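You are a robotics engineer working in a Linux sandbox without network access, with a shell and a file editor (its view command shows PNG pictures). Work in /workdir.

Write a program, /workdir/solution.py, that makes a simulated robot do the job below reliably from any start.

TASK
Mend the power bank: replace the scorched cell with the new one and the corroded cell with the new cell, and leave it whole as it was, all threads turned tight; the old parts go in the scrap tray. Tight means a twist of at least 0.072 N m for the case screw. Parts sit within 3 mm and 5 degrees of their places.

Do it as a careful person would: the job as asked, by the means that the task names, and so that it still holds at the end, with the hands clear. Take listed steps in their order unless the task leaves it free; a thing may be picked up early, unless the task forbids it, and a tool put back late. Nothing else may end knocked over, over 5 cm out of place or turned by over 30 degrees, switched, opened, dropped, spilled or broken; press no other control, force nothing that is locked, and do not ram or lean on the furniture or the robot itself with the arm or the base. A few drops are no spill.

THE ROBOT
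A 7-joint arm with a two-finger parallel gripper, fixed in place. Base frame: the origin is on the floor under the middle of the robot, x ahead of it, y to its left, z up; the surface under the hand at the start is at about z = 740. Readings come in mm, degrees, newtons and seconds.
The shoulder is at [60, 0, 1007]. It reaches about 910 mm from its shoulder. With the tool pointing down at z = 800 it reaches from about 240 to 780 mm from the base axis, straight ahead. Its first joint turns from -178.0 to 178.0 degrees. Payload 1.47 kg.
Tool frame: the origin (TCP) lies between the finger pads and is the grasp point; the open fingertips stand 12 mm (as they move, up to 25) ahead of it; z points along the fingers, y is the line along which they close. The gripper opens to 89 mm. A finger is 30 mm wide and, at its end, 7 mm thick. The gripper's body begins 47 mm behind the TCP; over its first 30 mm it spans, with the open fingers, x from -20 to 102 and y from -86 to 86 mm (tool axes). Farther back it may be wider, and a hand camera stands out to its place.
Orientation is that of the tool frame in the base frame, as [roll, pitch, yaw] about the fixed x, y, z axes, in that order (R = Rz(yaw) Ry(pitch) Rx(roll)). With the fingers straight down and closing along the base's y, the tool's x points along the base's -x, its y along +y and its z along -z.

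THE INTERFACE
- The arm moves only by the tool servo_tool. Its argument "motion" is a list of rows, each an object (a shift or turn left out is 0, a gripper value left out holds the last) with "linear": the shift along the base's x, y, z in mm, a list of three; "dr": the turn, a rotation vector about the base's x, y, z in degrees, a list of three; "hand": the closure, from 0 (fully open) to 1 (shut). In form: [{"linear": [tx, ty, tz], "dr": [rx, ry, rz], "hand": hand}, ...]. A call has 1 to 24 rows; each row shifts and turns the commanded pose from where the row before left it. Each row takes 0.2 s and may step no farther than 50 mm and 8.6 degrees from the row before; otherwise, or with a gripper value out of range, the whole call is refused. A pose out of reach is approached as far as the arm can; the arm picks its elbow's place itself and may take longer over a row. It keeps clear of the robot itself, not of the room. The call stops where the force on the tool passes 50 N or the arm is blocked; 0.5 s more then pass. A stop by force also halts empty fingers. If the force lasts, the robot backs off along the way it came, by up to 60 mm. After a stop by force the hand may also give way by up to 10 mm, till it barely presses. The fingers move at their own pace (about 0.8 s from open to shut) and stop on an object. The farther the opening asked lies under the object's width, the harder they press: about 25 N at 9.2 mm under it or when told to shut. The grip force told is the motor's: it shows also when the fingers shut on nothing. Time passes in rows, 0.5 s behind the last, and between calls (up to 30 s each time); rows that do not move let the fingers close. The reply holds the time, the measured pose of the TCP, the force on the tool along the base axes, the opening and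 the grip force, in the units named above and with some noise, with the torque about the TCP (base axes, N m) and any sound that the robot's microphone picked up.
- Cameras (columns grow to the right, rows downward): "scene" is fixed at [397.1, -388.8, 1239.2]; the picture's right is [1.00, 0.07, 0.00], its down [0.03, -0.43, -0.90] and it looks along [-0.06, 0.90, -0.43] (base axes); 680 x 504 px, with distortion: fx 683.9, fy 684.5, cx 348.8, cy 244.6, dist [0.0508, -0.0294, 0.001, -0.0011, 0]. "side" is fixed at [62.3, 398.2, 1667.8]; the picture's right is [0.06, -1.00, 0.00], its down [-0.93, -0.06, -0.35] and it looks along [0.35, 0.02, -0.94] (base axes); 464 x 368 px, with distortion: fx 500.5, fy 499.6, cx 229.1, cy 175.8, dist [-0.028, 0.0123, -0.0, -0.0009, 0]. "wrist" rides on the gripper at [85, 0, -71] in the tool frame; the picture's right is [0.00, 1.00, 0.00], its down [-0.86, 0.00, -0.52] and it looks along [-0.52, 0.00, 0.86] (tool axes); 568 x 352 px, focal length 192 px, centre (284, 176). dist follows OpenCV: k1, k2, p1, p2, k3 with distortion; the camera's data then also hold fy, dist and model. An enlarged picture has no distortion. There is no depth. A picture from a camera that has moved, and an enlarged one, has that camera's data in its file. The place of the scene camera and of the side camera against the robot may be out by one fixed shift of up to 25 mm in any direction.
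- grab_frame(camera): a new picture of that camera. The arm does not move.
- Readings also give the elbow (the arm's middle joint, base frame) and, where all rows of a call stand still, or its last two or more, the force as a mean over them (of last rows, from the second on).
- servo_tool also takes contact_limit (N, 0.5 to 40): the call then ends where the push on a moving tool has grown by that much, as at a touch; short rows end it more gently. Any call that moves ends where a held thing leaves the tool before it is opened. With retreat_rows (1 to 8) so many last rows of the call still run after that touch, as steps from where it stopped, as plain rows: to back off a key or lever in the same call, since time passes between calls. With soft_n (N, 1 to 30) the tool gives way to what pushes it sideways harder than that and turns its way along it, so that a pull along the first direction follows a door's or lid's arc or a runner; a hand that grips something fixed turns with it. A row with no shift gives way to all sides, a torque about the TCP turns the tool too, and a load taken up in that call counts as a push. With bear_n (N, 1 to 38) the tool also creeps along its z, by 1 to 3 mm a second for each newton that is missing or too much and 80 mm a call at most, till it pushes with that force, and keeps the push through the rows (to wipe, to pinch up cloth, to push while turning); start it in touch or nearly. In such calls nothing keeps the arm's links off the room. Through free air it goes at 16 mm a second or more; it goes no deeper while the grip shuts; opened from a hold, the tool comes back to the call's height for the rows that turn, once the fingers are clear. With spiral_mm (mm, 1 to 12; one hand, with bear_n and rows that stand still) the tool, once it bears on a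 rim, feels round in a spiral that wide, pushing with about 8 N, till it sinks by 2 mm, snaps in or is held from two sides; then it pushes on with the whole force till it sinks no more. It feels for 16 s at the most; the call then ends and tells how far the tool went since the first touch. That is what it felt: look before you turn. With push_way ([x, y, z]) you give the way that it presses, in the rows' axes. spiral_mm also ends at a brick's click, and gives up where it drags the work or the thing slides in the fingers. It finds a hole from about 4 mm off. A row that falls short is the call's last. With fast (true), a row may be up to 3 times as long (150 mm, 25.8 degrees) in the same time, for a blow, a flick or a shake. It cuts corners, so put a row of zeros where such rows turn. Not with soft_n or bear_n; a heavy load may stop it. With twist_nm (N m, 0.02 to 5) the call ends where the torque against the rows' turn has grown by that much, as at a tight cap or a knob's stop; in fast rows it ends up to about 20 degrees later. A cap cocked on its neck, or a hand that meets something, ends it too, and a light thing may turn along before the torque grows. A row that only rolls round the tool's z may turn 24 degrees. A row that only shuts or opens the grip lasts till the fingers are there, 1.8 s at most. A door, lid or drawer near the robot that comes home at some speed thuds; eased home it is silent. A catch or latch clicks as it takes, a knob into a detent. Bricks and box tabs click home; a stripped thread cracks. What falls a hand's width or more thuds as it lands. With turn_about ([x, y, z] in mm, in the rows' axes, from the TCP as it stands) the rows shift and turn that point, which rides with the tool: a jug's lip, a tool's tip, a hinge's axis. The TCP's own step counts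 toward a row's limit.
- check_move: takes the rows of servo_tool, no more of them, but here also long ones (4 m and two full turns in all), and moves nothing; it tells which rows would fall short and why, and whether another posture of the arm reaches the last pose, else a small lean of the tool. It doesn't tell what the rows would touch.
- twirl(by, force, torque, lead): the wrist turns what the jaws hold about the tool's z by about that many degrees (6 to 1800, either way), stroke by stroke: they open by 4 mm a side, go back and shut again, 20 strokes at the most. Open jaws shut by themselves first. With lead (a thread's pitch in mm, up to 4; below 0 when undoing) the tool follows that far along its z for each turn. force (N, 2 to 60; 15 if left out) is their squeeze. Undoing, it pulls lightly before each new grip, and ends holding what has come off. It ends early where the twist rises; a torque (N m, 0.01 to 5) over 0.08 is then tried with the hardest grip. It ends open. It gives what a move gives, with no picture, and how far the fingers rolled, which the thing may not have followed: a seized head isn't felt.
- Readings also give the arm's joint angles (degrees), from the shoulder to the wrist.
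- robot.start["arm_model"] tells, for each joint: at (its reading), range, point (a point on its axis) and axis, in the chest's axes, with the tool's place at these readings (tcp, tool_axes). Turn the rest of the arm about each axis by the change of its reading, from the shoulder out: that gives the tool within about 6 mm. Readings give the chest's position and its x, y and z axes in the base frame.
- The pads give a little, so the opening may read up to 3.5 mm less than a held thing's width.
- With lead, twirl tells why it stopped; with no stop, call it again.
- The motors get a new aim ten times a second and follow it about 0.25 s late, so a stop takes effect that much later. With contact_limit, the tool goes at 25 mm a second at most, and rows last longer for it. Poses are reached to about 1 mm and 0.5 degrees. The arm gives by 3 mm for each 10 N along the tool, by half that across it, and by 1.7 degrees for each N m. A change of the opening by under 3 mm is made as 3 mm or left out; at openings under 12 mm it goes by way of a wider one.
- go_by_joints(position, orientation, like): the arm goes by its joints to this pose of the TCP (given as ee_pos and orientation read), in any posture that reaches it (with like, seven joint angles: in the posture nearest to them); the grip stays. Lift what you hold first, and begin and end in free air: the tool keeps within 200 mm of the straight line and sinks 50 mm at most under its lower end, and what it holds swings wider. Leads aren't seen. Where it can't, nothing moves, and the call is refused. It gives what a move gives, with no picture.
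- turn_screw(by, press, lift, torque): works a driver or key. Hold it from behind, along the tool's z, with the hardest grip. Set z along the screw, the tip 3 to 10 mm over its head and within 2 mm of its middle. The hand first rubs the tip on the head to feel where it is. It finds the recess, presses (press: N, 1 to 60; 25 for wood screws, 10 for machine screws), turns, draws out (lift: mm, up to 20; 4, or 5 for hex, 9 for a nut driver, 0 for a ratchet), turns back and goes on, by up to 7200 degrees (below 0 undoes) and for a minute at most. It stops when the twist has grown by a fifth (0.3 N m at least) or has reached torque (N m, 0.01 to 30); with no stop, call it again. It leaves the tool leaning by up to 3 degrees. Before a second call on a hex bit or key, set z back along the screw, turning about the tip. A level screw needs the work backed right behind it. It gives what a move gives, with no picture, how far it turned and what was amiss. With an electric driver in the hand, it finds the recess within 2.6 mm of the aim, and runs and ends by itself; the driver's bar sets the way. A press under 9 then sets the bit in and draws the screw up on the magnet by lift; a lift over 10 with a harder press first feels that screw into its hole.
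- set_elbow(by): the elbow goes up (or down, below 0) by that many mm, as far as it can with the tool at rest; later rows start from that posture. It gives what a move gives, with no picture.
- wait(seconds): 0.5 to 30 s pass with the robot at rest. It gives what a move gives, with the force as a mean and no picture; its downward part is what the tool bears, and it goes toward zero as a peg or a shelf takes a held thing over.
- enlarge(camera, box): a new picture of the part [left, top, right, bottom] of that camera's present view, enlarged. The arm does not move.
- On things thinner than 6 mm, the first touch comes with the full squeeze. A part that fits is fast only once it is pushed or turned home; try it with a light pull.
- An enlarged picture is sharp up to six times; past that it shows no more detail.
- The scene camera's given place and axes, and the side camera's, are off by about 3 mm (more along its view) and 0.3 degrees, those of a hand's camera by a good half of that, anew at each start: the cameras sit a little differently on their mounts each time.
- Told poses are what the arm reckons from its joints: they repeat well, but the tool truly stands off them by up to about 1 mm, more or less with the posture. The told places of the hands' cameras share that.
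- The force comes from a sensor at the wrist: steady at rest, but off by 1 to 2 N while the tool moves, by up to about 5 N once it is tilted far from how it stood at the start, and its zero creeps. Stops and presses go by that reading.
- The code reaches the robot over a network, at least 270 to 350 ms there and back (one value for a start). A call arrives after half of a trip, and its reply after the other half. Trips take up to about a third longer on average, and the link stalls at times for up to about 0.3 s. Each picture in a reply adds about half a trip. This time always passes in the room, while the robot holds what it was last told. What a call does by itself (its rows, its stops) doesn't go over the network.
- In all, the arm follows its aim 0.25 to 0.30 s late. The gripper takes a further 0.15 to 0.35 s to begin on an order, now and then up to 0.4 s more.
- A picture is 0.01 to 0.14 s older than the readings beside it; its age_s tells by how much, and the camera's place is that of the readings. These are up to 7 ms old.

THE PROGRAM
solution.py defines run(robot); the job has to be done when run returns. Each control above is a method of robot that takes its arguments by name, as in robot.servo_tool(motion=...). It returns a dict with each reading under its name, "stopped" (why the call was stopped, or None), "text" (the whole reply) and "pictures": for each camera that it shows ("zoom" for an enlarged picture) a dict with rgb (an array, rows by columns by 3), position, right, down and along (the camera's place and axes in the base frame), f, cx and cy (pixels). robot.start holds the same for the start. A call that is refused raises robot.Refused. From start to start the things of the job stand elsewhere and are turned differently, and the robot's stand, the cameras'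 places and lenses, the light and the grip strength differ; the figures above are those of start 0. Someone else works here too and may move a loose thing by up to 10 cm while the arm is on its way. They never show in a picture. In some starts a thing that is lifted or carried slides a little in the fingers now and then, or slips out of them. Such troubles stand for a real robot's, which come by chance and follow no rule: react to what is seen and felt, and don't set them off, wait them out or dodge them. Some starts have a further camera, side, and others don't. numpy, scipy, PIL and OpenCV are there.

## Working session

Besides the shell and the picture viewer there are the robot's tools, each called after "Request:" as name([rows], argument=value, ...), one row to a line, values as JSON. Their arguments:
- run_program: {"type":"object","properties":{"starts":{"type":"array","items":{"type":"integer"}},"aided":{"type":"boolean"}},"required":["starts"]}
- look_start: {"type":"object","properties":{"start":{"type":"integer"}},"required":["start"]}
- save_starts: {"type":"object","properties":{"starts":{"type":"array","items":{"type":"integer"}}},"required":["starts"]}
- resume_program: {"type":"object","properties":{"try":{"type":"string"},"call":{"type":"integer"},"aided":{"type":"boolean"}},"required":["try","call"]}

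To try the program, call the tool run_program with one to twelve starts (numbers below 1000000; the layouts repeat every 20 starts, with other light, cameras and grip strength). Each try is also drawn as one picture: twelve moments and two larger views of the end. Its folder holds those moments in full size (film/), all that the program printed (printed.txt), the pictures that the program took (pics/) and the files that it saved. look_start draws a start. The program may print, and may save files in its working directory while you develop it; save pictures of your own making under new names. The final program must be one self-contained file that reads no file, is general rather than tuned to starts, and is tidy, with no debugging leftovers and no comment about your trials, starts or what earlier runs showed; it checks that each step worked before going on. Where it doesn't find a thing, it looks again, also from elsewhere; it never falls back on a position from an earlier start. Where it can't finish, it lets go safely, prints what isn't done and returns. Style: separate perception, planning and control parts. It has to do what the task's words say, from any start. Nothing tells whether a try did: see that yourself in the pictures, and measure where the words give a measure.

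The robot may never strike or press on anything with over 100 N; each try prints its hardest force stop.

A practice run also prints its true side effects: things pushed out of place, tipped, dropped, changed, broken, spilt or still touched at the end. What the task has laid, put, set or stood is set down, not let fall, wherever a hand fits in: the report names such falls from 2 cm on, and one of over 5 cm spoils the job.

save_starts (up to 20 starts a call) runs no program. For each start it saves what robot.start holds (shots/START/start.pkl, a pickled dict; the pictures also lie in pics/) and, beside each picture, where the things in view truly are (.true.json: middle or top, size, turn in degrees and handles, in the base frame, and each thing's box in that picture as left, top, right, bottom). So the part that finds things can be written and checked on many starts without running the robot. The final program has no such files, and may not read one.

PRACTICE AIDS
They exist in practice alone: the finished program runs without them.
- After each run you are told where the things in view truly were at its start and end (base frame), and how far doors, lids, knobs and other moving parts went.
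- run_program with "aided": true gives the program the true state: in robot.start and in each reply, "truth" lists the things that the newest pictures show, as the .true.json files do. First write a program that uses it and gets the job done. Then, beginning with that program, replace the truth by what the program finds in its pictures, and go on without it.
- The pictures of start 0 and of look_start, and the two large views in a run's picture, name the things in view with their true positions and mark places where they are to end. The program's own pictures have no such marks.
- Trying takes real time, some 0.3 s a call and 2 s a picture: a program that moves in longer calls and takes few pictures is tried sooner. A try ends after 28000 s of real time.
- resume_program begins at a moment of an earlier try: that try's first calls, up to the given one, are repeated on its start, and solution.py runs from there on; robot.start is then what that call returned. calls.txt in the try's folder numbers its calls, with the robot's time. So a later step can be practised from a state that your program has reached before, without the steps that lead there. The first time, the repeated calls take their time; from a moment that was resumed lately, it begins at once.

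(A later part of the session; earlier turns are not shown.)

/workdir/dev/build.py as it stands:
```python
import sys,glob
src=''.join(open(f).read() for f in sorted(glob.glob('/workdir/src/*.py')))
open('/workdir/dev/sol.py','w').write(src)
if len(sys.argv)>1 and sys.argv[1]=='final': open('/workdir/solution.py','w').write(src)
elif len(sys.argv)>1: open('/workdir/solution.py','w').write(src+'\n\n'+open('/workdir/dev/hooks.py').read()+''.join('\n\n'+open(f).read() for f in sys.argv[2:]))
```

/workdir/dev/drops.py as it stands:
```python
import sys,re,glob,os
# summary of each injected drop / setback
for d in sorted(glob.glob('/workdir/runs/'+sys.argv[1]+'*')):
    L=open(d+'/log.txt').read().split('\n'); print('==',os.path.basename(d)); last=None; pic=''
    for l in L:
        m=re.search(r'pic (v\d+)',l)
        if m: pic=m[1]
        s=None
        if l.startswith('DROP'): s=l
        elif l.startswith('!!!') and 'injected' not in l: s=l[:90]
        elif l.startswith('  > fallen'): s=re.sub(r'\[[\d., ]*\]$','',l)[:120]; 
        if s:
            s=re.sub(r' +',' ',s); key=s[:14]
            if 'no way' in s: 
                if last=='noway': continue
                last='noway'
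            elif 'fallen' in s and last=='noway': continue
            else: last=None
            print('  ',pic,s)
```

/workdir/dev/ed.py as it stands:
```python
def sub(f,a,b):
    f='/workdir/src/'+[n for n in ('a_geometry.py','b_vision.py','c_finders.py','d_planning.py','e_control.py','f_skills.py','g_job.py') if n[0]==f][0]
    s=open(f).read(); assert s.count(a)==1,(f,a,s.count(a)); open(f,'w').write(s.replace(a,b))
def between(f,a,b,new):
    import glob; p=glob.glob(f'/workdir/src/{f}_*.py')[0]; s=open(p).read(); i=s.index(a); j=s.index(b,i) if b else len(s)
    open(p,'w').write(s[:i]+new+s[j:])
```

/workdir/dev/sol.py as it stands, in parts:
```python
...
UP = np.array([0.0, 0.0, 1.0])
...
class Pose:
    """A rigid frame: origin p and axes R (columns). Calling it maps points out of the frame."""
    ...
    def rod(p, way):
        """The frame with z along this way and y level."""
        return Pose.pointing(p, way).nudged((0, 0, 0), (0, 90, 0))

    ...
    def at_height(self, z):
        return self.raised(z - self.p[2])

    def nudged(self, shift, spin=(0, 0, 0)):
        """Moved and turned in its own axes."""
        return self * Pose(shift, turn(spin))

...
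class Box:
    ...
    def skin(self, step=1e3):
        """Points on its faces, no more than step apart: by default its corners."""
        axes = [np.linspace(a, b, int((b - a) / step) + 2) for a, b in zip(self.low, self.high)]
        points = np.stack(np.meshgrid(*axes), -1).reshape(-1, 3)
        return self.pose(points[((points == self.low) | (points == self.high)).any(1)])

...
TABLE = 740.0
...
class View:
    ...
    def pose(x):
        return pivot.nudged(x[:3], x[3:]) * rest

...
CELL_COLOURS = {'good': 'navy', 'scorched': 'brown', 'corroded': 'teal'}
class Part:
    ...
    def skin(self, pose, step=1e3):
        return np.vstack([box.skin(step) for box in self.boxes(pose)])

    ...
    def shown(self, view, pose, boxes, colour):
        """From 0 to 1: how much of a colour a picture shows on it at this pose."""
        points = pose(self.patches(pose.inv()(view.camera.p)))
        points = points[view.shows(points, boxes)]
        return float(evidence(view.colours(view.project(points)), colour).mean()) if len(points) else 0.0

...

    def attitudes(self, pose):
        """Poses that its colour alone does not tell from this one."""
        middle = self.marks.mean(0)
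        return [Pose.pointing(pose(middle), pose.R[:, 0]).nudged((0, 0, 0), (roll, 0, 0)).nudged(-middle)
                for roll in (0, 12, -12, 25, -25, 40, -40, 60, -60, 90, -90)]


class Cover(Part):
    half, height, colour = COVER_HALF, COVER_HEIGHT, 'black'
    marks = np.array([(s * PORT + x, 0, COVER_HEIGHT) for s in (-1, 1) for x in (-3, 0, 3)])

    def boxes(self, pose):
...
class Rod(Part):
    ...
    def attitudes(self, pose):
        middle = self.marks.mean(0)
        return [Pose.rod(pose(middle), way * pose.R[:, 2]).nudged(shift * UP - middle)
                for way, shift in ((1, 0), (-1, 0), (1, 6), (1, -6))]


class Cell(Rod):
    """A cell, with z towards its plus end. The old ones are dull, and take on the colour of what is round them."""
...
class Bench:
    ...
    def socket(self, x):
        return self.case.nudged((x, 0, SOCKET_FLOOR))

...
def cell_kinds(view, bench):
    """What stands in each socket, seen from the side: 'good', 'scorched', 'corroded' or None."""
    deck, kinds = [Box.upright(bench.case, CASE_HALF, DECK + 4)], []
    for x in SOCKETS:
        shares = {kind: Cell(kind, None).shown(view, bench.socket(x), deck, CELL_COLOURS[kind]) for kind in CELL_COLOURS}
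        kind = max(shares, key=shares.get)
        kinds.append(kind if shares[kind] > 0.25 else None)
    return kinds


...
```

```bash
cd /workdir && sed -n 1,290p src/f_skills.py
```

```text
# ======================================================================================================================
# Control: looking for things
# ======================================================================================================================

def over(frame, x, y, z, yaw=90):
    """The upright tool at a place given in a frame."""
    return frame * Pose.down((x, y, z), yaw)


class Scout:
    """Takes the hand camera to where it sees things, and notes them on the bench."""

    def __init__(self, arm):
        self.arm, self.eyes = arm, Eyes(arm)
        self.bench = Bench(self.locate())

    def locate(self):
        """Finds the fixture: from the fixed cameras first, then from above."""
        def places():
            yield from (pose.p for pose in fixture_candidates(self.eyes.far() + [self.eyes.wide()]))
            yield from (SHOULDER + turn([0, 0, a]) @ (480, 0, 0) for a in (30, -10, 70, -50))

        for near in places():
            near = within(near, 600)
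            self.arm.go(camera_over(near, bearing(near - SHOULDER), LOOKOUT), WIDEST, LOOKOUT - 25)
            view = self.eyes.wide()
            frame = find_fixture(view, near)
            if frame:
                self.eyes.white = table_white(view, frame)
                return frame
        raise Trouble('the power bank is not to be found')

    def overviews(self):
        """Pictures of the whole bench, each from another place."""
        for x, y in ((0, -20), (-160, 70), (160, 70), (-160, -100), (160, -100)):
            self.arm.go(over(self.bench.fixture, x, y, LOOKOUT - TABLE), WIDEST)
            yield self.eyes.wide()

    def survey(self):
        bench = self.bench
        for view in self.overviews():
            bench.table = bench.table or bare_table(view, bench.fixture)
            bench.holder = bench.holder or spot_holder(view, bench.fixture)
            bench.tray = bench.tray or find_tray(view, bench.fixture, 420)
            if bench.holder and bench.tray:
                return
        raise Trouble('the new cells or the scrap tray are not to be found')

    def calibrate(self):
        """Calibrates the hand camera on the closed bank and feels the height of the cover."""
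        arm, bench, views = self.arm, self.bench, []
        for yaw in (90, 180, 0):
            arm.go(over(bench.case, 0, 0, 170, yaw))
            views.append(self.eyes.close(np.vstack([Box.upright(bench.case, FIXTURE_HALF, FIXTURE_TOP, 20).skin(),
                                                    Box.upright(bench.case, COVER_HALF, COVER_TOP, 90).skin()]), 6))
        cameras = [view.camera for view in views]
        _, fixture, case, _ = calibrate(views, cameras, bench.fixture, 3.0)
        top = COVER_TOP + finger_tip(15)
        arm.go(over(case, 0, 0, top + 10), 15)
        touched = arm.feel(20)
        fixture = fixture.at_height(arm.tool.p[2] - top)
        arm.rise(10)
        self.eyes.mount, bench.fixture, bench.case, share = calibrate(views, cameras, fixture, LEVEL)
        if not touched or share < 0.5:
            raise Trouble('the power bank does not look as it should')
        bench.holder, bench.tray = (pose.at_height(bench.fixture.p[2]) for pose in (bench.holder, bench.tray))

    def look_at_holder(self):
        bench = self.bench
        for x, y in ((0, -90), (0, -60), (-30, -45), (30, -75)):
            near = bench.holder
            self.arm.go(over(near, x, y, 190))
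            holder = find_holder(self.eyes.close(Box.upright(near, (80, 90), HOLDER_TOP).skin()), near)
            bench.holder = holder or near
            if holder and length(holder.p - near.p) < 5:
                return
        raise Trouble('the block with the new cells is not to be found')

    def look_at_case(self):
        bench = self.bench
        for x, y in ((0, -60), (-20, -40), (20, -75)):
            self.arm.go(over(bench.case, x, y, 150))
            case = find_case(self.eyes.close(Box.upright(bench.case, CASE_HALF, STANDOFF_TOP, POST_TOP).skin()),
                             bench.case)
            if case:
                bench.case = case
                return
        raise Trouble('the open case does not look as it should')

    def look_at_cells(self, wanted):
        """The kinds of the cells in the sockets, from the first side from which they seem as wanted(kinds)."""
        case = self.bench.case
        for x, yaw in ((0, 90), (0, -90), (25, 90)):
            self.arm.go(over(case, x, 0, 150, yaw))
            kinds = cell_kinds(self.eyes.close(Box.upright(case, (55, 10), POST_TOP, DECK).skin()), self.bench)
            if wanted(kinds):
                return kinds
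        raise Trouble(f'the cells in the case seem to be {kinds}')

    def look_at_cover(self, cover):
        """Measures the cover on the case, and the case by it."""
        for x, y in ((0, -50), (20, -30)):
            self.arm.go(over(cover.pose, x, y, 120))
            if self.sight(cover):
                self.bench.case = Pose.level(cover.pose.p, cover.pose.yaw).at_height(self.bench.fixture.p[2])
                return
        raise Trouble('the cover does not sit on the case')

    def glance_at_tray(self, cells):
        """Looks for the tray from where the hand is; cells in it go along. Returns whether it was seen."""
        bench = self.bench
        tray = find_tray(self.eyes.wide(), bench.tray, 130)
        if tray and length(tray.p - bench.tray.p) > 6:
            for cell in filter(bench.in_tray, cells):
                cell.pose = tray * bench.tray.inv() * cell.pose
            bench.tray = tray
        return tray is not None

    def look_at_tray(self, cells):
        for x, y in ((0, -70), (80, -100), (-80, -100)):
            self.arm.go(over(Pose(self.bench.tray.p, self.bench.fixture.R), x, y, 240))
            if self.glance_at_tray(cells):
                return
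        raise Trouble('the scrap tray is not to be found')

    def look_at_driver(self, driver):
        """Measures how the screwdriver leans in its hole. Returns whether it stands there."""
        holder = self.bench.holder
        hole, yaw = holder((*DRIVER_HOLE, (HOLDER_FLOOR + HOLDER_TOP) / 2)), holder.yaw + 90
        cap = holder((*DRIVER_HOLE, HOLDER_FLOOR + CAP))
        for _ in range(2):
            self.arm.go(camera_over(cap, yaw, TABLE + 150), HANDLE_WIDTH + 20)
            found = find_cap(self.eyes.close(cap, 40), cap, yaw)
            if not found or length((found.p - hole)[:2]) > 12:
                return False
            cap = found.p
        lean = np.degrees(np.cross(UP, unit(cap - hole)))
        driver.pose = Pose(hole - (HOLDER_TOP - HOLDER_FLOOR) / 2 * UP, found.R).swung(lean, hole)
        return True

    def sight(self, part):
        """Measures a part anew from where the hand is. Returns whether it is about where it was thought to be."""
        pose = find_resting([self.eyes.close(part.skin(part.pose), 10)], part, part.pose, self.bench.boxes(part))
        part.pose = pose or part.pose
        return pose is not None

    def in_hand(self, part, held):
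        """A held part's pose in the tool's frame, which was held when last known, or None."""
        pose = self.arm.tool * held
        view = self.eyes.close(np.vstack([part.skin(pose), part.skin(pose.raised(-15))]))
        return find_held(view, part, held, self.bench.boxes(part))

    def circle(self, point, picture):
        """Takes a picture from each of four sides of a point."""
        views, top = [], max(part.skin(part.pose)[:, 2].max() for part in self.bench.parts)
        for pose in circle_round(point, Terrain(self.bench)):
            with suppress(Setback):
                self.arm.go(pose, WIDEST, max(CLEAR, top + 10))
            views.append(picture())
        return views

    def suspects(self, part):
        """Poses at which a lost part may be: round where it was last, back in its hole, then all over the bench."""
        for k, near in enumerate([part.middle, *self.bench.fixture([(0, -60, 0), (-230, 0, 0), (230, -30, 0)])]):
            spots = part.spots(self.circle(near, self.eyes.wide), near, self.bench, 180, 3.0)
            yield from (pose for score, pose in spots[:2] if score > 0.58)
            if k == 0:
                yield part.rested
            yield from (pose for score, pose in spots[:2] if 0.15 < score <= 0.58)

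    def hunt(self, part):
        """Finds a part that is not where it was."""
        for suspect in self.suspects(part):
            near = suspect((0, 0, part.height / 2))
            views = self.circle(near, lambda: self.eyes.close(part.skin(suspect), 25))
            pose = (suspect is part.rested and find_resting(views, part, suspect, self.bench.boxes(part))
                    or find_fallen(views, part, near, self.bench))
            if pose:
                part.pose, part.hunted, part.lost = pose, pose, False
                return
        raise Trouble(f'the {part.name} is not to be found')


# ======================================================================================================================
# Control: moving parts
# ======================================================================================================================

class Carrier:
    """Picks parts up and puts them down. held is the part's pose in the tool's frame."""

    def __init__(self, scout):
        self.scout, self.arm, self.bench = scout, scout.arm, scout.bench
        self.hold = self.held = None
        self.failed = []

    def persist(self, part, step):
        """Does a step with a part, and after a setback finds the part again and starts the step anew."""
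        for _ in range(8):
            try:
                if part.lost:
                    self.scout.hunt(part)
                return step()
            except Setback as setback:
                print(f'The {part.name}: {setback}.')
                self.let_go(part)
                part.lost = True
        raise Trouble(f'the {part.name} could not be handled')

    def over_part(self, part, tool):
        """The tool raised, if need be, till the hand clears the part."""
        return tool.raised(max(0, part.skin(part.pose)[:, 2].max() + 15 - tool(hand_points(0))[:, 2].min()))

    def pick(self, part, places, choice):
        """Takes the part in a hold of this choice that suits one of the places, and returns that place.

        Where there is none, it first sets the part down in a handier way.
        """
        for _ in range(5):
            terrain = Terrain(self.bench, part)
            plan = choose_hold(part, choice, places, terrain, self.failed)
            if plan:
                return self.take(part, *plan)
            plan = next(filter(None, (choose_hold(part, any_holds(part), stops, terrain, self.failed)
                                      for stops in stopovers(self.bench, part, terrain))), None)
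            if not plan:
                break
            self.set_down(part, self.take(part, *plan))
            self.scout.hunt(part)
        self.failed.clear()
        raise Setback('there is no way to grip it')

    def take(self, part, hold, pose, place):
        """Grips the part and lifts it a little. Returns the place."""
        sure = part.pose is part.hunted or isinstance(part, Driver)
        arm, self.hold, part.pose, part.rested = self.arm, hold, pose, pose
        self.failed.append(pose * hold.tool)
        arm.go(self.over_part(part, (pose * hold.tool).nudged((0, 0, -APPROACH))), hold.opening)
        if not sure and not self.scout.sight(part):
            self.failed.pop()
            raise Setback('it is not where it was')
        grip, empty = part.pose * hold.tool, arm.force[2]
        start = grip.nudged((0, 0, -APPROACH))
        arm.move(drawn_in(start.at_height(arm.aim.p[2])))
        arm.reach(start, grip.nudged((0, 0, -3)), step=5, contact_limit=4)
        arm.reach(grip)
        arm.grasp(hold.width)
        self.failed.pop()
        self.held = hold.tool.inv().shifted(arm.tool.inv()(grip.p) * [1, 0, 1])
        arm.rise(7, 3)
        if isinstance(part, Cover) and empty - arm.force[2] > 2.0:
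            arm.feel(10)
            self.release(part, part.pose)
            raise Stuck('the cover does not come off')
        return place

    def carry(self, part, place, margin=12.0):
        """Takes the held part low over the bench to a little above the place."""
        arm = self.arm
        points = np.vstack([part.skin(self.held, 4), hand_points(arm.gap)])
        arm.travel(low_route(Terrain(self.bench, part), points, arm.aim, place * self.held.inv(), arm.wrist, margin))

    def check_grip(self, part):
        """Looks whether the part has slid in the fingers."""
        seen = self.scout.in_hand(part, self.held)
        if seen is None:
            self.arm.rest()
            raise Setback('it has moved too far in the fingers')
        if np.abs(part.skin(seen) - part.skin(self.held)).max() > 2:
            self.held = seen

    def lower(self, part, place, slack, check):
        """Lowers the part till it bears. Where that is too early, it checks the grip and feels round for the way in."""
        arm = self.arm
        for width in (0, 4, 4, 7):
            self.carry(part, place)
            goal = place * self.held.inv()
            arm.reach(goal.at_height(arm.aim.p[2]))
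            if not arm.feel(arm.aim.p[2] - goal.p[2] + 8, 1.2):
                raise Setback('nothing bears it')
            if width and arm.tool.p[2] - goal.p[2] > slack:
                arm.spiral(width)
            if arm.tool.p[2] - goal.p[2] <= slack:
                return
            arm.rise(5)
            check(part)
        raise Setback('it does not go into its place')

    def release(self, part, place):
        self.arm.open(self.hold.opening)
        part.pose, part.rested, self.held = place, place, None
```

```bash
cd /workdir && sed -n 290,560p src/f_skills.py; cat src/g_job.py; cat tmp/hunts.py
```

```text
        part.pose, part.rested, self.held = place, place, None
        self.arm.move(drawn_in(self.over_part(part, self.arm.aim)), step=8)

    def put(self, part, place, slack=2.5):
        self.lower(part, place, slack, self.check_grip)
        self.release(part, place)
        if not self.scout.sight(part):
            raise Setback('it did not stay where it was put')

    def set_down(self, part, place):
        """Puts the held part on the table."""
        self.carry(part, place.raised(15))
        self.check_grip(part)
        self.lower(part, place, 5, self.check_grip)
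        self.release(part, place)

    def let_go(self, part):
        """Frees the hand. What it still holds is set down first; the screwdriver at a slant, so that it lies down."""
        arm = self.arm
        with suppress(Setback):
            for place in table_places(self.bench, part, (60, 30), count=1) if arm.holding else ():
                slanted = Pose.down(place.p, place.yaw).nudged((0, 0, 0), (0, 55, 0))
                pose = (slanted if isinstance(part, Driver) else arm.tool) * self.held
                self.carry(part, pose.shifted(place.p - 100 * UP - pose((0, 0, part.height / 2))))
        with suppress(Setback):
            if arm.holding:
                arm.feel(arm.tool.p[2] - TABLE, 1.2)
        if self.held:
            part.pose, self.held = arm.tool * self.held, None
        if self.hold:
            arm.open(max(arm.gap, self.hold.opening))
        arm.rise(max(10, CLEAR + 25 - arm.tool.p[2]))

    def park(self, part):
        """Sets the cover or the board aside on the table."""
        def step():
            if self.bench.on_table(part.pose):
                return
            places = table_places(self.bench, part, part.half, 270 if isinstance(part, Cover) else 170)
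            self.set_down(part, self.pick(part, places, holds(part)))
            if not self.scout.sight(part):
                raise Setback('it did not stay where it was put')

        self.persist(part, step)

    def scrap(self, cell, others):
        """Puts a cell in the tray, and follows the tray if it has moved meanwhile."""
        def step():
            if bench.in_tray(cell):
                return
            scout.look_at_tray(others)
            place = self.pick(cell, tray_places(bench, cell), any_holds(cell))
            for _ in range(3):
                tray = bench.tray
                self.carry(cell, place.raised(TRAY_TOP + 6))
                if not scout.glance_at_tray(others):
                    self.arm.rise(90, 15)
                    if not scout.glance_at_tray(others):
                        raise Setback('the tray is gone')
                if bench.tray is tray:
                    break
                place = free_pose(cell, self.hold, tray_places(bench, cell), Terrain(bench, cell))
                if place is None:
                    raise Setback('this grip does not reach into the tray')
            self.put(cell, place, 20)

        bench, scout = self.bench, self.scout
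        self.persist(cell, step)

    def mount(self, part, x, z):
        """Puts a part in its place in the case, given in the case's frame. The grip is checked in front of it."""
        def step():
            if part.sits_at(self.bench.case.nudged((x, 0, z))):
                return
            self.scout.look_at_case()
            place = self.pick(part, [self.bench.case.nudged((x, 0, z))], holds(part))
            self.carry(part, place.shifted(self.bench.case.R @ (0, -58, 50 - z)))
            self.check_grip(part)
            self.put(part, place)

        self.persist(part, step)


# ======================================================================================================================
# Control: the screws
# ======================================================================================================================

class Screws:
    """Turns the two screws of the cover: with the fingers while they run freely, with the screwdriver where not."""

    STROKE, TIGHT = 240.0, 0.2

    def __init__(self, carrier, cover, driver):
        self.carrier, self.scout, self.arm, self.bench = carrier, carrier.scout, carrier.arm, carrier.bench
        self.cover, self.driver = cover, driver

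    def above(self, x, z):
        """The tool over a screw with its wrist in the middle of its range and its fingertips z over the cover."""
        goal = over(self.bench.case, x, 0, COVER_TOP + z)
        return goal.nudged((0, 0, 0), (0, 0, -wrist_after(self.arm.wrist, self.arm.aim, goal)))

    def height(self, x):
        """How far a screw stands out of its seat, by touch."""
        seated = self.above(x, HEAD_HEIGHT + finger_tip(0))
        self.arm.go(seated.raised(THREAD + 7), 0, COVER_TOP + TABLE + 12)
        self.arm.feel(THREAD + 9)
        height = self.arm.tool.p[2] - seated.p[2]
        self.arm.rise(10)
        return height

    def straddle(self, x, level):
        """Takes the open fingers round a screw's head, with their tips this far over the cover. Returns that pose."""
        arm, goal = self.arm, self.above(x, finger_tip(HEAD_WIDTH) + level)
        arm.go(goal.raised(16 - level), 16, COVER_TOP + TABLE + 12)
        arm.move(goal.raised(2), step=4, contact_limit=4)
        arm.move(goal)
        arm.settle(goal)
        return goal

    def twiddle(self, x, way, height, strokes):
        """Turns a screw that stands out by height with the fingers: way 1 undoes it, -1 does it up."""
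        arm, lead = self.arm, way * PITCH * self.STROKE / 360
        levels = np.clip(height - 1.8 + lead * np.arange(strokes), 0.4, 3.0)
        floor = self.straddle(x, levels[0]).p[2] - levels[0]
        for k, level in enumerate(levels):
            arm.roll(-way * self.STROKE / (1 if k else 2), floor + level - arm.aim.p[2])
            before = arm.force
            arm.shut(HEAD_WIDTH)
            arm.roll(way * self.STROKE, 0.6 * lead)
            push = (arm.force - before) * [1, 1, 0]
            arm.open(15)
            if length(push) > 1.5:
                arm.move(arm.aim.shifted(min(0.15, 0.7 / length(push)) * push))
        arm.rise(16, 5)

    def by_hand(self, x, way, height):
        """Turns a screw till it is free or seated. Returns how far it still has to go."""
        end = THREAD if way > 0 else 0.0
        for _ in range(3):
            before, strokes = height, abs(end - height) / PITCH * 360 / self.STROKE
            try:
                self.twiddle(x, way, height, max(1, int(strokes + 1.8 if way > 0 else strokes)))
            except Setback as setback:
                print(f'A screw: {setback}.')
                self.arm.open(16)
                self.arm.rise(20, 5)
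                self.scout.look_at_cover(self.cover)
                before = -way * THREAD + end
            height = self.height(x)
            if way * (end - height) < 0.7 or way * (height - before) < 0.7:
                break
        return way * (end - height)

    def wring(self, x):
        """Does a seated screw up as hard as the fingers can."""
        self.straddle(x, 0.2)
        self.arm.call('twirl', by=240, force=60, torque=self.TIGHT)
        self.arm.forget_aim()
        self.arm.rise(16, 5)

    def undo(self):
        for x in SCREWS:
            left = self.by_hand(x, 1, 0.0)
            if left > 1.5:
                self.with_driver([x], -1)
                left = self.by_hand(x, 1, THREAD - left)
            if left > 1.5:
                raise Trouble('a screw does not come undone')

    def do_up(self):
        self.scout.look_at_cover(self.cover)
        for x in SCREWS:
            self.by_hand(x, -1, THREAD)
        left = list(SCREWS)
        try:
            self.with_driver(left, 1)
        except Trouble as trouble:
            print(f'Not done: putting the screwdriver back, as {trouble}.')
        for x in left:
            self.wring(x)
        if left:
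            raise Trouble('a screw is only as tight as the fingers could turn it')

    def upright(self, x, z):
        """The screwdriver's pose with its tip z over the cover, and the hand camera looking along the cover."""
        return self.bench.case.nudged((x, 0, COVER_TOP + z), (0, 0, 180))

    def measure_tip(self, driver):
        """Finds the held screwdriver's tip: how far out by a touch on the cover, and where across in a picture."""
        arm, carrier, pads = self.arm, self.carrier, np.array([0, 0, 12.0])
        for x in (0, -8, 8):
            carrier.carry(driver, self.upright(x, 10), 28)
            if not arm.feel(45, 1.0):
                raise Setback('its tip is not to be felt')
            near = (arm.tool.inv() * self.bench.case)((x, 0, COVER_TOP))
            arm.rise(3)
            tip = find_tip(self.scout.eyes.close(arm.tool(near), 18), near)
            if tip is not None:
                lean = np.degrees(np.cross(carrier.held.R[:, 2], unit(pads - tip)))
                carrier.held = Pose(tip, turn(lean) @ carrier.held.R)
                return
        raise Setback('its tip is not to be seen')

    def drive(self, x, way):
        """Tightens a screw (way 1) or breaks it loose (way -1) with the held screwdriver. Returns whether it did."""
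        arm, carrier = self.arm, self.carrier
        for k in range(6):
            if k:
                self.measure_tip(self.driver)
            start = self.upright(x, HEAD_HEIGHT + 7)
            carrier.carry(self.driver, start)
            goal = start * carrier.held.inv()
            arm.move(goal, step=5)
            arm.settle(goal, 0.4)
            arm.call('turn_screw', by=720 if way > 0 else -150, press=10, lift=4, torque=self.TIGHT * (1.5 - way / 2))
            arm.forget_aim()
            tip = self.upright(x, HEAD_HEIGHT - RECESS).inv()((arm.tool * carrier.held).p)
            tight = 'twist' in arm.stopped and tip[2] < 1.6 and length(tip[:2]) < 4
            arm.rise(15, 3)
            if tight or way < 0:
                return True
        return False

    def with_driver(self, left, way):
        """Fetches the screwdriver, drives the screws that are left, strikes them off and puts it back."""
        carrier, driver = self.carrier, self.driver
        hole = self.bench.holder.nudged((*DRIVER_HOLE, HOLDER_FLOOR), (0, 0, 100))

        def put_back(place, check):
            carrier.lower(driver, place, 5, check)
            carrier.release(driver, place)
            if not self.scout.look_at_driver(driver):
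                raise Setback('it did not stay in its hole')

        def step():
            if length(driver.pose.p - hole.p) > 15:
                place = carrier.pick(driver, [hole], any_holds(driver))
                carrier.carry(driver, place.raised(HOLDER_TOP + 10))
                carrier.check_grip(driver)
                put_back(place, carrier.check_grip)
            if not left:
                return
            self.scout.look_at_cover(self.cover)
            if not self.scout.look_at_driver(driver):
                raise Setback('it is not in its hole')
            carrier.pick(driver, [self.upright(0, 10)], holds(driver))
            home = Pose.level(hole.p, driver.pose.yaw)
            self.measure_tip(driver)
            for x in list(left):
                if self.drive(x, way):
                    left.remove(x)
            self.measure_tip(driver)
            put_back(home, self.measure_tip)

        carrier.persist(driver, step)


# ======================================================================================================================
# The job
# ======================================================================================================================

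class Job:
    def __init__(self, robot):
        self.arm = Arm(robot)
        self.steps = [('finding the things', self.prepare),
                      ('opening the case', self.open_case),
                      ('replacing the scorched cell', lambda: self.replace('scorched')),
                      ('replacing the corroded cell', lambda: self.replace('corroded')),
                      ('closing the case', self.close_case),
                      ('tightening the screws', lambda: self.screws.do_up()),
                      ('the last check', self.check)]
        self.scout = self.bench = self.carrier = self.screws = self.cover = self.board = None
        self.kinds, self.cells, self.spares, self.scrapped = [], [], [], []

    def prepare(self):
        self.scout = scout = Scout(self.arm)
        self.bench = bench = scout.bench
        self.carrier = Carrier(scout)
        scout.survey()
        scout.calibrate()
        scout.look_at_holder()
        self.cover = bench.add(Cover('cover', bench.case.raised(DECK)))
        self.board = bench.add(Board('board', bench.case.raised(POST_TOP)))
        self.cells = [bench.add(Cell('cell', bench.socket(x))) for x in SOCKETS]
        self.spares = [bench.add(Cell('new cell', bench.holder.nudged((*hole, HOLDER_FLOOR)))) for hole in CELL_HOLES]
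        driver = bench.add(Driver('screwdriver', bench.holder.nudged((*DRIVER_HOLE, HOLDER_FLOOR), (0, 0, 90))))
        self.screws = Screws(self.carrier, self.cover, driver)

    def open_case(self):
        self.screws.undo()
        try:
            self.carrier.park(self.cover)
        except Stuck:
            self.scout.look_at_cover(self.cover)
            for x in SCREWS:
                self.screws.by_hand(x, 1, THREAD - 2)
            self.carrier.park(self.cover)
        self.carrier.park(self.board)
        self.scout.look_at_case()
        self.kinds = self.scout.look_at_cells(lambda kinds: kinds.count('scorched') == kinds.count('corroded') == 1)

    def replace(self, kind):
        k = self.kinds.index(kind)
        old, new = self.cells[k], self.spares.pop(0)
        old.name, old.colour, old.pose = f'{kind} cell', 'dull', self.bench.socket(SOCKETS[k])
        try:
            self.carrier.scrap(old, self.scrapped)
        except Trouble as trouble:
            print(f'Not done: putting the {old.name} in the tray, as {trouble}.')
            self.scout.look_at_cells(lambda kinds: kinds[k] is None)
        self.scrapped.append(old)
        self.carrier.mount(new, SOCKETS[k], SOCKET_FLOOR)

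    def close_case(self):
        self.scout.look_at_cells(lambda kinds: all(kind == 'good' for kind in kinds))
        self.carrier.mount(self.board, 0, POST_TOP)
        self.carrier.mount(self.cover, 0, DECK)

    def check(self):
        self.scout.look_at_cover(self.cover)

    def withdraw(self):
        """Takes the hand clear of everything."""
        arm = self.arm
        with suppress(Setback):
            if arm.holding:
                arm.feel(arm.tool.p[2] - TABLE, 1.2)
        with suppress(Setback):
            arm.open(min(WIDEST, arm.gap + 12))
            arm.rise(max(10, TABLE + 230 - arm.tool.p[2]), 12)

    def mend(self):
        try:
            while self.steps:
                self.steps[0][1]()
                self.steps.pop(0)
        except (Trouble, Setback, self.arm.robot.Refused) as trouble:
            print(f'Stopped: {trouble}. Not done: {", ".join(name for name, _ in self.steps)}.')
        self.withdraw()


def run(robot):
    Job(robot).mend()
import sys,time,re; sys.path.insert(0,'/workdir/dev')
from util import *; import sol; from sol import *
def hunts(pat):
    """(run, part name, first picture numbers of wide circles, close circles with result)"""
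    for d in sorted(glob.glob('/workdir/runs/'+pat)):
        if not os.path.exists(d+'/log.txt'): continue
        name=None; buf=[]
        for l in open(d+'/log.txt'):
            m=re.match(r'!!! The (.*?):',l)
            if m: name=m[1]
            m=re.search(r'pic v(\d+) circle<(\w+)',l)
            if m:
                buf.append(int(m[1]))
                if len(buf)==4:
                    if name: yield os.path.basename(d),name,m[2],buf
                    buf=[]
def load(run,name,ns):
    vs=[ldv(f'/workdir/runs/{run}/v{n:03d}.pkl') for n in ns]; b=vs[0].bench
    c=[p for p in b.parts if p.name==name]
    part=next((p for p in c if getattr(p,'lost',False)),c[0] if c else None)
    centre=np.mean([v.tool.nudged((-45,0,0)).p for v in vs],0); centre[2]=max(TABLE+30,part.middle[2] if part and kind=='suspects' else 0)
    return vs,b,part,centre
if __name__=='__main__':
    seen=set()
    for run,name,kind,ns in hunts(sys.argv[1]):
        if not re.search(sys.argv[2],name): continue
        vs,b,part,centre=load(run,name,ns)
        if part is None: continue
        key=(run,name,kind,tuple(np.round(centre[:2]/25)))
        if key in seen: continue
        seen.add(key)
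        t=time.time()
        if kind=='suspects':
            sp=part.spots(vs,centre,b,180,3.0)
            print(run,name,ns[0],'wide ',[(round(s,2),np.round(b.fixture.inv()(p((0,0,part.height/2)))).astype(int).tolist()) for s,p in sp[:3]],'%.1fs'%(time.time()-t),flush=True)
        else:
            sh=[]; f0=sol.fit_pose
            def fp(*a,**k):
                r=f0(*a,**k); sh.append(round(r[1],2)); return r
            s0=part.spots; sc=[]
            def sp(*a):
                r=s0(*a); sc.append(round(r[0][0],2)); return r
            sol.fit_pose=fp; part.spots=sp; p=find_fallen(vs,part,centre,b); sol.fit_pose=f0
            print(run,name,ns[0],'   close',sc,max(sh),p and (np.round(b.fixture.inv()(p((0,0,part.height/2)))).astype(int).tolist(),np.round(b.fixture.R.T@p.R[:,2],2).tolist()),'%.1fs'%(time.time()-t),flush=True)
```

```bash
cd /workdir && cat > tmp/p54.py <<'EOF'
import sys; sys.path.insert(0,'/workdir/dev')
from ed import *
sub('c','''        shares = {kind: Cell(kind, None).shown(view, bench.socket(x), deck, CELL_COLOURS[kind]) for kind in CELL_COLOURS}
''','''        cell = Cell('cell', bench.socket(x))
        shares = {kind: cell.shown(view, cell.pose, deck, colour) for kind, colour in CELL_COLOURS.items()}
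''')
EOF
python3 tmp/p54.py; python3 dev/build.py; time python3 tmp/hunts.py '050_start123' 'new cell'; python3 dev/drops.py 050 | head -40
```

```text
050_start123 new cell 40 wide  [(0.73, [35, -45, 16])] 1.5s
050_start123 new cell 44    close [0.79] 0.56 None 2.1s
050_start123 new cell 48    close [-0.0] 0.56 None 1.4s
050_start123 new cell 52 wide  [(0.82, [33, -46, 15])] 1.4s
050_start123 new cell 60 wide  [(-0.03, [-2, -4, 52]), (-0.03, [-77, -81, 104])] 0.7s
050_start123 new cell 64 wide  [(0.57, [36, -45, 16])] 1.8s
050_start123 new cell 68    close [0.77] 0.48 None 2.1s
== 050_start116
   v032 DROP new cell 20 23 [ 29.32 -57.78 42.01] y0.1 t[-0. 0.]
   v040  > fallen ('[ 135.53 -165.49 8.73] y-106.9 t[-31.4 -58.6]', [495.0, 53.0, 748.0], [0.52, 0.85, -0.0]) 
   v050  > fallen ('[ 146.68 -106.41 8.18] y0.0 t[89.6 -0.3]', [490.0, 102.0, 748.0], [-1.0, 0.0, -0.01]) 
   v059  > fallen ('[ 113.42 -113.97 0.01] y0.0 t[-0. 0.]', [484.0, 97.0, 772.0], [-0.0, 0.0, 1.0]) 
   v064 DROP board 21 30 [-97.58 -45.44 42.05] y-0.0 t[0. 0.]
   v072  > fallen ('[-90.37 -47.47 21.07] y-1.4 t[17.7 -1.4]', [388.0, 286.0, 768.0], [0.3, -0.02, 0.95]) 
   v082  > fallen ('[ -3.77 -116.92 1.34] y0.0 t[ 0. -0.5]', [399.0, 178.0, 749.0], [0.0, -0.01, 1.0]) 
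   v084 DROP fake move cover [ 27.95 -21.89 0. ]
   v086 !!! The cover: it is not where it was.
   v094  > fallen ('[ 269.01 -119.93 0. ] y-0.2 t[-0. 0.]', [590.0, -17.0, 768.0], [-0.0, 0.0, 1.0]) 
== 050_start117
   v035 DROP fake move board [ 15.21 -50.74 0. ]
   v037 !!! The board: it is not where it was.
   v045  > fallen ('[ 174.48 -122.97 0.02] y0.1 t[0. 0.]', [416.0, 153.0, 747.0], [0.0, 0.0, 1.0]) 
== 050_start118
   v014 DROP board 10 28 [ 0.09 -47.66 56.11] y0.0 t[-0.1 0.1]
   v022  > fallen ('[ -0.57 -48.22 0.01] y1.7 t[0. 0.]', [380.0, 295.0, 747.0], [0.0, 0.0, 1.0]) 
   v051  > fallen ('[ 0.26 -112.98 1.52] y0.0 t[ 0.1 -0.8]', [334.0, 249.0, 749.0], [0.0, -0.01, 1.0]) 
   v053 DROP fake move cover [ 40.65 -62.88 0. ]
   v055 !!! The cover: it is not where it was.
   v063  > fallen ('[-271.9 -74.37 -0.01] y0.0 t[-0. -0.]', [169.0, 469.0, 768.0], [-0.0, -0.0, 1.0]) 
   v070 DROP screwdriver 14 38 [168.98 -27.05 58.24] y127.3 t[-3.6 1.9]
   v078  > fallen ('[170.88 -36.81 5.27] y102.8 t[-7.1 77.9]', [538.0, 219.0, 753.0], [-0.12, 0.98, 0.17]) 
   v078 !!! The screwdriver: there is no way to grip it.
   v126 !!! Not done: putting the screwdriver back, as the screwdriver could not be handled.
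   v126 !!! Stopped: a screw is only as tight as the fingers could turn it. Not done: tightening t
== 050_start119
   v035 DROP fake move board [ 50.34 -66.38 0. ]
   v037 !!! The board: it is not where it was.
   v045  > fallen ('[-309.29 -121.36 0.01] y-0.3 t[ 0. -0.]', [109.0, 392.0, 747.0], [0.0, -0.0, 1.0]) 
   v048 DROP fake move cover [ -4.25 -24.39 0. ]
   v050 !!! The cover: it is not where it was.
   v058  > fallen ('[ 274.34 -116.69 0.01] y-0.2 t[ 0. -0.]', [524.0, -19.0, 768.0], [0.0, -0.0, 1.0]) 
   v065 !!! The screwdriver: it slipped out of the fingers.
   v073  > fallen None 
   v085 !!! Not done: putting the screwdriver back, as the screwdriver is not to be found.
   v085 !!! Stopped: a screw is only as tight as the fingers could turn it. Not done: tightening t
== 050_start120
   v014 DROP board 5 28 [ 0.21 -27.22 96.06] y0.2 t[ 0.1 -0. ]
real	0m11.736s
user	0m11.428s
sys	0m0.467s
```

```bash
cd /workdir && cat dev/show.py dev/util.py dev/hooks.py; python3 dev/show.py 050_start123 2 44-47
```

```text
import sys; sys.path.insert(0,'/workdir/dev')
from util import *; from mont import mont
# usage: show.py RUN COLS n n n ...   (fit overlay if there is one)
r=f'/workdir/runs/{sys.argv[1]}/'; ims=[]
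for a in sys.argv[3:]:
    if ':' in a: rr,a=a.split(':'); r=f'/workdir/runs/{rr}/'
    raw=a.endswith('r'); lo,_,hi=a.rstrip('r').partition('-')
    for n in range(int(lo),int(hi or lo)+1):
        j=sorted(glob.glob(r+f'v{n:03d}_*.jpg'),key=os.path.getmtime)
        im=cv2.imread(j[-1]) if j and not raw else draw(ldv(r+f'v{n:03d}.pkl'),[])
        cv2.putText(im,f'{r.split("/")[-2]} {n}',(4,14),0,.5,(0,255,255),1); ims.append(im)
mont(ims,'/workdir/tmp/a.png',int(sys.argv[2]))
import sys,pickle,glob,os; sys.path.insert(0,'/workdir/dev')
import numpy as np,cv2
from scipy.spatial.transform import Rotation
np.set_printoptions(suppress=True,precision=2,linewidth=170)
def draw(view,items,up=1):
    im=cv2.resize(np.clip(view.rgb*140,0,255).astype(np.uint8)[:,:,::-1].copy(),None,fx=up,fy=up,interpolation=cv2.INTER_CUBIC)
    for pose,outline,boxes in items:
        P=pose(outline.points); k=view.shows(P,boxes)
        for p in view.project(P[k]): cv2.circle(im,tuple(np.round(((p+.5)*up-.5)*16).astype(int)),10,(0,0,255),-1,cv2.LINE_AA,4)
    return im
def cook(o,ns):
    if isinstance(o,list): return [cook(q,ns) for q in o]
    if isinstance(o,tuple) and o and isinstance(o[0],str):
        if o[0]=='Pose': return ns['Pose'](o[1],o[2])
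        if o[0]=='Box': return ns['Box'](cook(o[1],ns),o[2],o[3])
        c=ns[o[0]]; x=c.__new__(c); x.__dict__.update({k:cook(v,ns) for k,v in o[1].items()})
        if o[0]!='Bench':
            x.__dict__.setdefault('rested',x.pose); x.__dict__.setdefault('hunted',None); x.__dict__.setdefault('lost',False)
            if x.__dict__.get('colour') in ('brown','teal'): x.colour='dull'
        return x
    return o
def ldv(f):
    d=pickle.load(open(f,'rb'))
    if 'camera' not in d:
        import sol_old as sol
        return sol.View(d['picture'],d['white'],d['mount'],d['tool'] and sol.Pose(*d['tool']),d['gap'])
    import sol; ns=sol.__dict__
    v=sol.View(d['picture'],cook(d['camera'],ns),d['white'],cook(d['boxes'],ns),cook(d['tool'],ns))
    v.bench=cook(d['bench'],ns); v.held=cook(d['held'],ns); v.who=d['who']; v.n=d['n']; v.name=os.path.basename(f)[:-4]
    t=os.path.dirname(f)+'/table.pkl'
    if v.bench and os.path.exists(t): v.bench.table=pickle.load(open(t,'rb'))
    return v
def pics(who,runs='02[1-9]_*'):
    """saved views whose log line has this text"""
    import re
    for d in sorted(glob.glob('/workdir/runs/'+runs)):
        if not os.path.exists(d+'/log.txt'): continue
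        for m in re.finditer(r'pic (v\d+) (\S+)',open(d+'/log.txt').read()):
            if re.search(who,m[2]):
                v=ldv(f'{d}/{m[1]}.pkl'); v.run=os.path.basename(d); yield v
def loc(v,p):
    q=v.bench.fixture.inv()*p; up=q.R[:,2]
    return f"{np.round(q.p,1)} y{q.yaw:.1f} up{np.round(up,2)}"
import sys as _sys, pickle as _pickle, time as _time, os as _os, traceback as _tb, builtins as _bi
np.set_printoptions(suppress=True, precision=2, linewidth=220)
_LOG = open('log.txt', 'a'); _S = {'n': 0, 'pic': 0, 'job': None, 't': 0}
def log(*a): _bi.print(*a, file=_LOG, flush=True)
def print(*a): log('!!!', *a); _bi.print(f"#{_S['n']}", *a)
def _frame():
    return _S['bench'].fixture if 'bench' in _S else Pose()
def loc(p):
    if isinstance(p, Pose):
        q = _frame().inv() * p; up = q.R[:, 2] * np.sign(q.R[2, 2])
        return f"{np.round(q.p, 2)} y{q.yaw:.1f} t{np.round(np.degrees(np.arcsin(np.clip(up[:2], -1, 1))), 1)}"
    return np.round(_frame().inv()(p), 2)
def _who(skip=2):
    f = _sys._getframe(skip); names = []
    while f and len(names) < 12:
        if not f.f_code.co_name.startswith(('_', '<')): names.append(f.f_code.co_name)
        f = f.f_back
    names = [n for n in names if n not in ('call', 'follow', 'run', 'fit_pose', 'mend', 'travel', 'move', 'view', 'close', 'wide', 'step', 'persist')]
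    return '<'.join(names[:3])
class _Robot:
    def __init__(s, r): s._r = r; s.start = r.start; s.Refused = r.Refused
    def __getattr__(s, name):
        def _call(**k):
            r = getattr(s._r, name)(**k); _S['n'] += 1
            known = {'stopped','text','t','ee_pos','orientation','contact_force','ft_torque','finger_gap','grip_force','joint angles','elbow',"joints allow a turn about the tool's z of",'chest position','chest axes','truth','pictures', 'mean force'}
            if 'ee_pos' in r and name not in ('grab_frame', 'enlarge'):
                tool = Pose(r['ee_pos'], Rotation.from_euler('xyz', r['orientation'], degrees=True).as_matrix()); _S['t'] = r['t']
                log(f"#{_S['n']} {r['t']:.0f}s {_who()}", loc(tool), 'F', np.round(_frame().R.T @ r['contact_force'], 1), 'T', np.round(_frame().R.T @ r['ft_torque'], 3).tolist(), 'g', r['finger_gap'], r['grip_force'], 'q7', round(r['joint angles'][6]), 'q', [round(r['joint angles'][k]) for k in (0, 2, 4)],
                    ('STOP ' + r['stopped'][:100]) if r['stopped'] else '', {a: b for a, b in r.items() if a not in known and not a.startswith('stopped')} or '')
                if name == 'turn_screw': log('   text:', r['text'].split('ee_pos')[0][:300].replace('\n', ' | '), '...', r['text'][-200:].replace('\n', ' | '))
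            elif name == 'check_move': log(f"#{_S['n']} check", r['text'][:200].replace('\n', ' '))
            _S['reply'] = r
            return r
        return _call
def _raw(o):
    if isinstance(o, Pose): return ('Pose', o.p, o.R)
    if isinstance(o, Box): return ('Box', _raw(o.pose), o.low, o.high)
    if isinstance(o, (Part, Bench)): return (type(o).__name__, {k: _raw(v) for k, v in o.__dict__.items() if k != 'table' or _S.get('table')})
    if isinstance(o, list): return [_raw(q) for q in o]
    return o
_view_init = View.__init__
def _vi(self, picture, camera, white=None, boxes=(), tool=None):
    _view_init(self, picture, camera, white, boxes, tool); _S['pic'] += 1; self.name = f"v{_S['pic']:03d}"
    j = _S['job']; c = j and j.carrier; e = j and j.scout and j.scout.eyes
    if 'bench' in _S and _S['bench'].table and not _os.path.exists('table.pkl'): _pickle.dump(_S['bench'].table, open('table.pkl', 'wb'))
    _pickle.dump(dict(picture=dict(picture), camera=_raw(camera), white=white, boxes=_raw(list(boxes)), tool=_raw(tool), bench=_raw(_S.get('bench')), held=_raw(c and c.held), who=_who(), n=_S['n'],
                      eyes=e and (e.errors, e.mount, e.white), kinds=j and j.kinds), open(self.name + '.pkl', 'wb'))
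    log(f"  #{_S['n']} pic", self.name, _who(), 'f', round(self.f))
View.__init__ = _vi
_fit0 = fit
def fit(place, sigma, reaches):
    x, share = _fit0(place, sigma, reaches); ims = {}
    if _who().startswith(('find_held', 'find_fallen')): _S.setdefault('shares', []).append(round(share, 2)); return x, share
    for view, camera, pose, outline, boxes in place(x):
        im = ims.setdefault(view.name, np.clip(view.rgb * 150, 0, 255).astype(np.uint8)[:, :, ::-1].copy())
        P = pose(outline.points)
        for p in view.project(P[view.shows(P, boxes)], camera): cv2.circle(im, tuple(np.round(p * 16).astype(int)), 8, (0, 0, 255), -1, cv2.LINE_AA, 4)
    for n, im in ims.items(): cv2.imwrite(f"{n}_{_who().split('<')[0]}.jpg", im)
    log('  fit', _who(), list(ims), 'x', x, 'share %.2f' % share)
    return x, share
_search0 = search
def search(views, *a, **k):
    r = _search0(views, *a, **k); log('  search', _who(), views[0].name, [(round(s, 2), loc(p)) for s, p in r]); return r
_job_init, _bench_init = Job.__init__, Bench.__init__
def _ji(self, robot): _S['job'] = self; _job_init(self, robot)
def _bi_(self, f): _S['bench'] = self; _bench_init(self, f)
Job.__init__, Bench.__init__ = _ji, _bi_
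def truth(*names):
    r = _S['job'].arm.robot._r.grab_frame(camera='scene'); _S['n'] += 1
    for t in r.get('truth', []):
        if 'centre' in t and any(n in t['name'] for n in names): log('   TRUTH', t['name'], loc(t['centre']), t['size'], t['yaw'], t['tilt'], t['foot_top_z'])
_run0 = run
def run(robot):
    try: _run0(_Robot(robot))
    except Exception: log(_tb.format_exc()); _bi.print(_tb.format_exc()[-600:])
    log('END', _S['t'])
    if 'bench' in _S:
        for p in _S['bench'].parts: log('   part', p.name, np.round(p.middle, 1), loc(p.pose))
def _spy(name):
    f = globals()[name]
    def _g(*a, **k):
        r = f(*a, **k); show = lambda r: loc(r) if isinstance(r, Pose) else ('hold', np.round(r.tool.p, 1), round(r.tool.tilt)) if isinstance(r, Hold) else [show(q) for q in r] if isinstance(r, (list, tuple)) else r
        log('  >', name, show(r)); return r
    globals()[name] = _g
for _n in ('cell_kinds', 'find_cap', 'find_tip', 'choose_hold', 'find_resting', 'find_tray', 'find_case'): _spy(_n)
def _draw(view, part, pose, tag):
    im = np.clip(view.rgb * 150, 0, 255).astype(np.uint8)[:, :, ::-1].copy()
    if pose:
        P = pose(part.outline(pose.inv()(view.camera.p)).points)
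        for p in view.project(P[view.shows(P)]): cv2.circle(im, tuple(np.round(p * 16).astype(int)), 8, (0, 0, 255), -1, cv2.LINE_AA, 4)
    cv2.imwrite(f"{view.name}_{tag}.jpg", im)
_held0, _fallen0 = find_held, find_fallen
def find_held(view, part, held, boxes):
    _S['shares'] = []; r = _held0(view, part, held, boxes); _draw(view, part, r and view.tool * r, 'held')
    log('  > held', r and (loc(view.tool * r), 'moved %.1f' % np.abs(part.skin(r) - part.skin(held)).max()), sorted(_S['shares'])[-3:]); return r
def find_fallen(views, part, near, bench):
    _S['shares'] = []; r = _fallen0(views, part, near, bench)
    for v in views: _draw(v, part, r, 'fallen')
    log('  > fallen', r and (loc(r), np.round(r((0, 0, part.height / 2))).tolist(), np.round(_frame().R.T @ r.R[:, 2], 2).tolist()), _S['shares']); return r
def _spyspots(cls):
    f = cls.spots
    def _g(part, *a):
        r = f(part, *a); log('  > spots', [(round(s, 2), np.round(loc(p((0, 0, part.height / 2)))).tolist()) for s, p in r[:3]]); return r
    cls.spots = _g
_spyspots(Part); _spyspots(Cover)
def _spym(cls, name):
    f = getattr(cls, name)
    def _g(self, *a, **k):
        r = f(self, *a, **k); log('  >', name, r); return r
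    setattr(cls, name, _g)
_spym(Screws, 'height')
```

View /workdir/tmp/a.png

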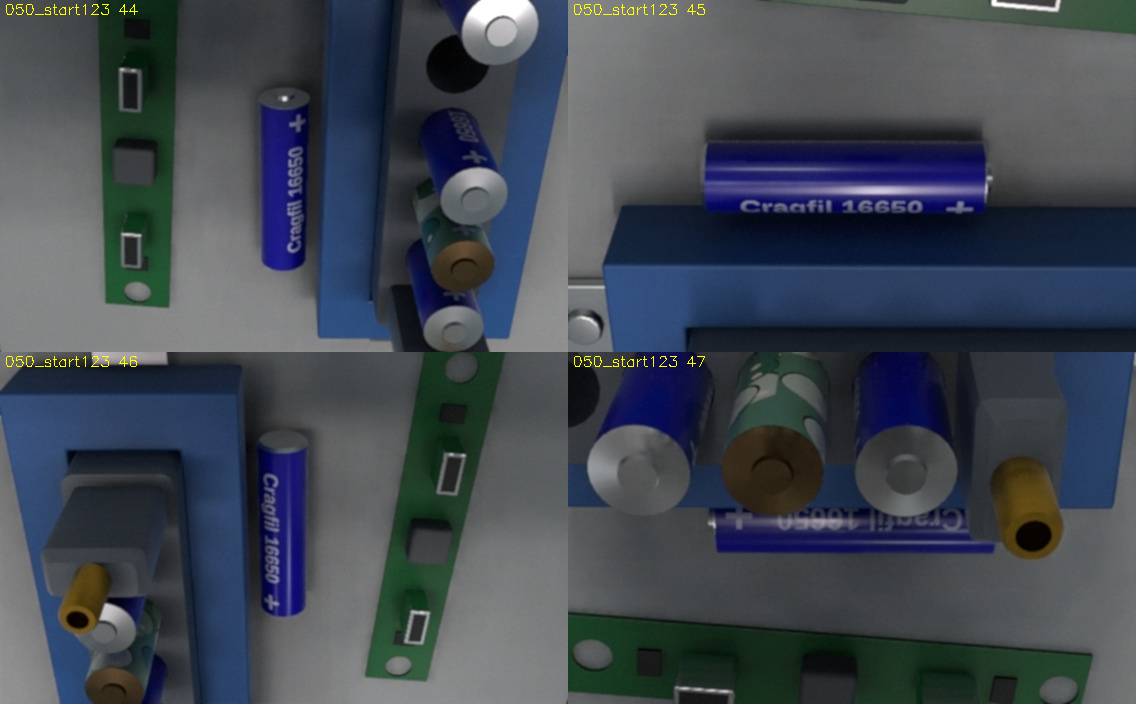

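```bash
cd /workdir && cat > tmp/p55.py <<'EOF'
import sys; sys.path.insert(0,'/workdir/dev')
from ed import *
sub('c','''    def attitudes(self, pose):
        middle = self.marks.mean(0)
        return [Pose.rod(pose(middle), way * pose.R[:, 2]).nudged(shift * UP - middle)
                for way, shift in ((1, 0), (-1, 0), (1, 6), (1, -6))]
''','''    def attitudes(self, pose):
        """Poses that its colour alone hardly tells from this one: reversed, slid lengthwise and down on the table."""
        middle = self.marks.mean(0)
        poses = [Pose.rod(pose(middle), way * pose.R[:, 2]).nudged(shift * UP - middle)
                 for way, shift in ((1, 0), (-1, 0), (1, 6), (1, -6))]
        if pose.tilt > 60:
            radius = np.abs(self.skin(Pose())[:, 0]).max()
            low = Pose.rod(pose(middle), pose.R[:, 2] * [1, 1, 0]).at_height(TABLE + radius)
            poses += [low.nudged((0, aside, 0) - middle) for aside in (0, 4, -4)]
        return poses
''')
EOF
python3 tmp/hunts.py '0[3-5]*' 'cell' > tmp/h_before.txt 2>&1 &
sleep 2; wait; python3 tmp/p55.py; python3 dev/build.py;  python3 tmp/hunts.py '050_start123' 'new cell'; wc -l tmp/h_before.txt
```

```text
Still running in the background as job /tmp/bash_jobs.1000/60545b4fc52c (pid 14051).
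```

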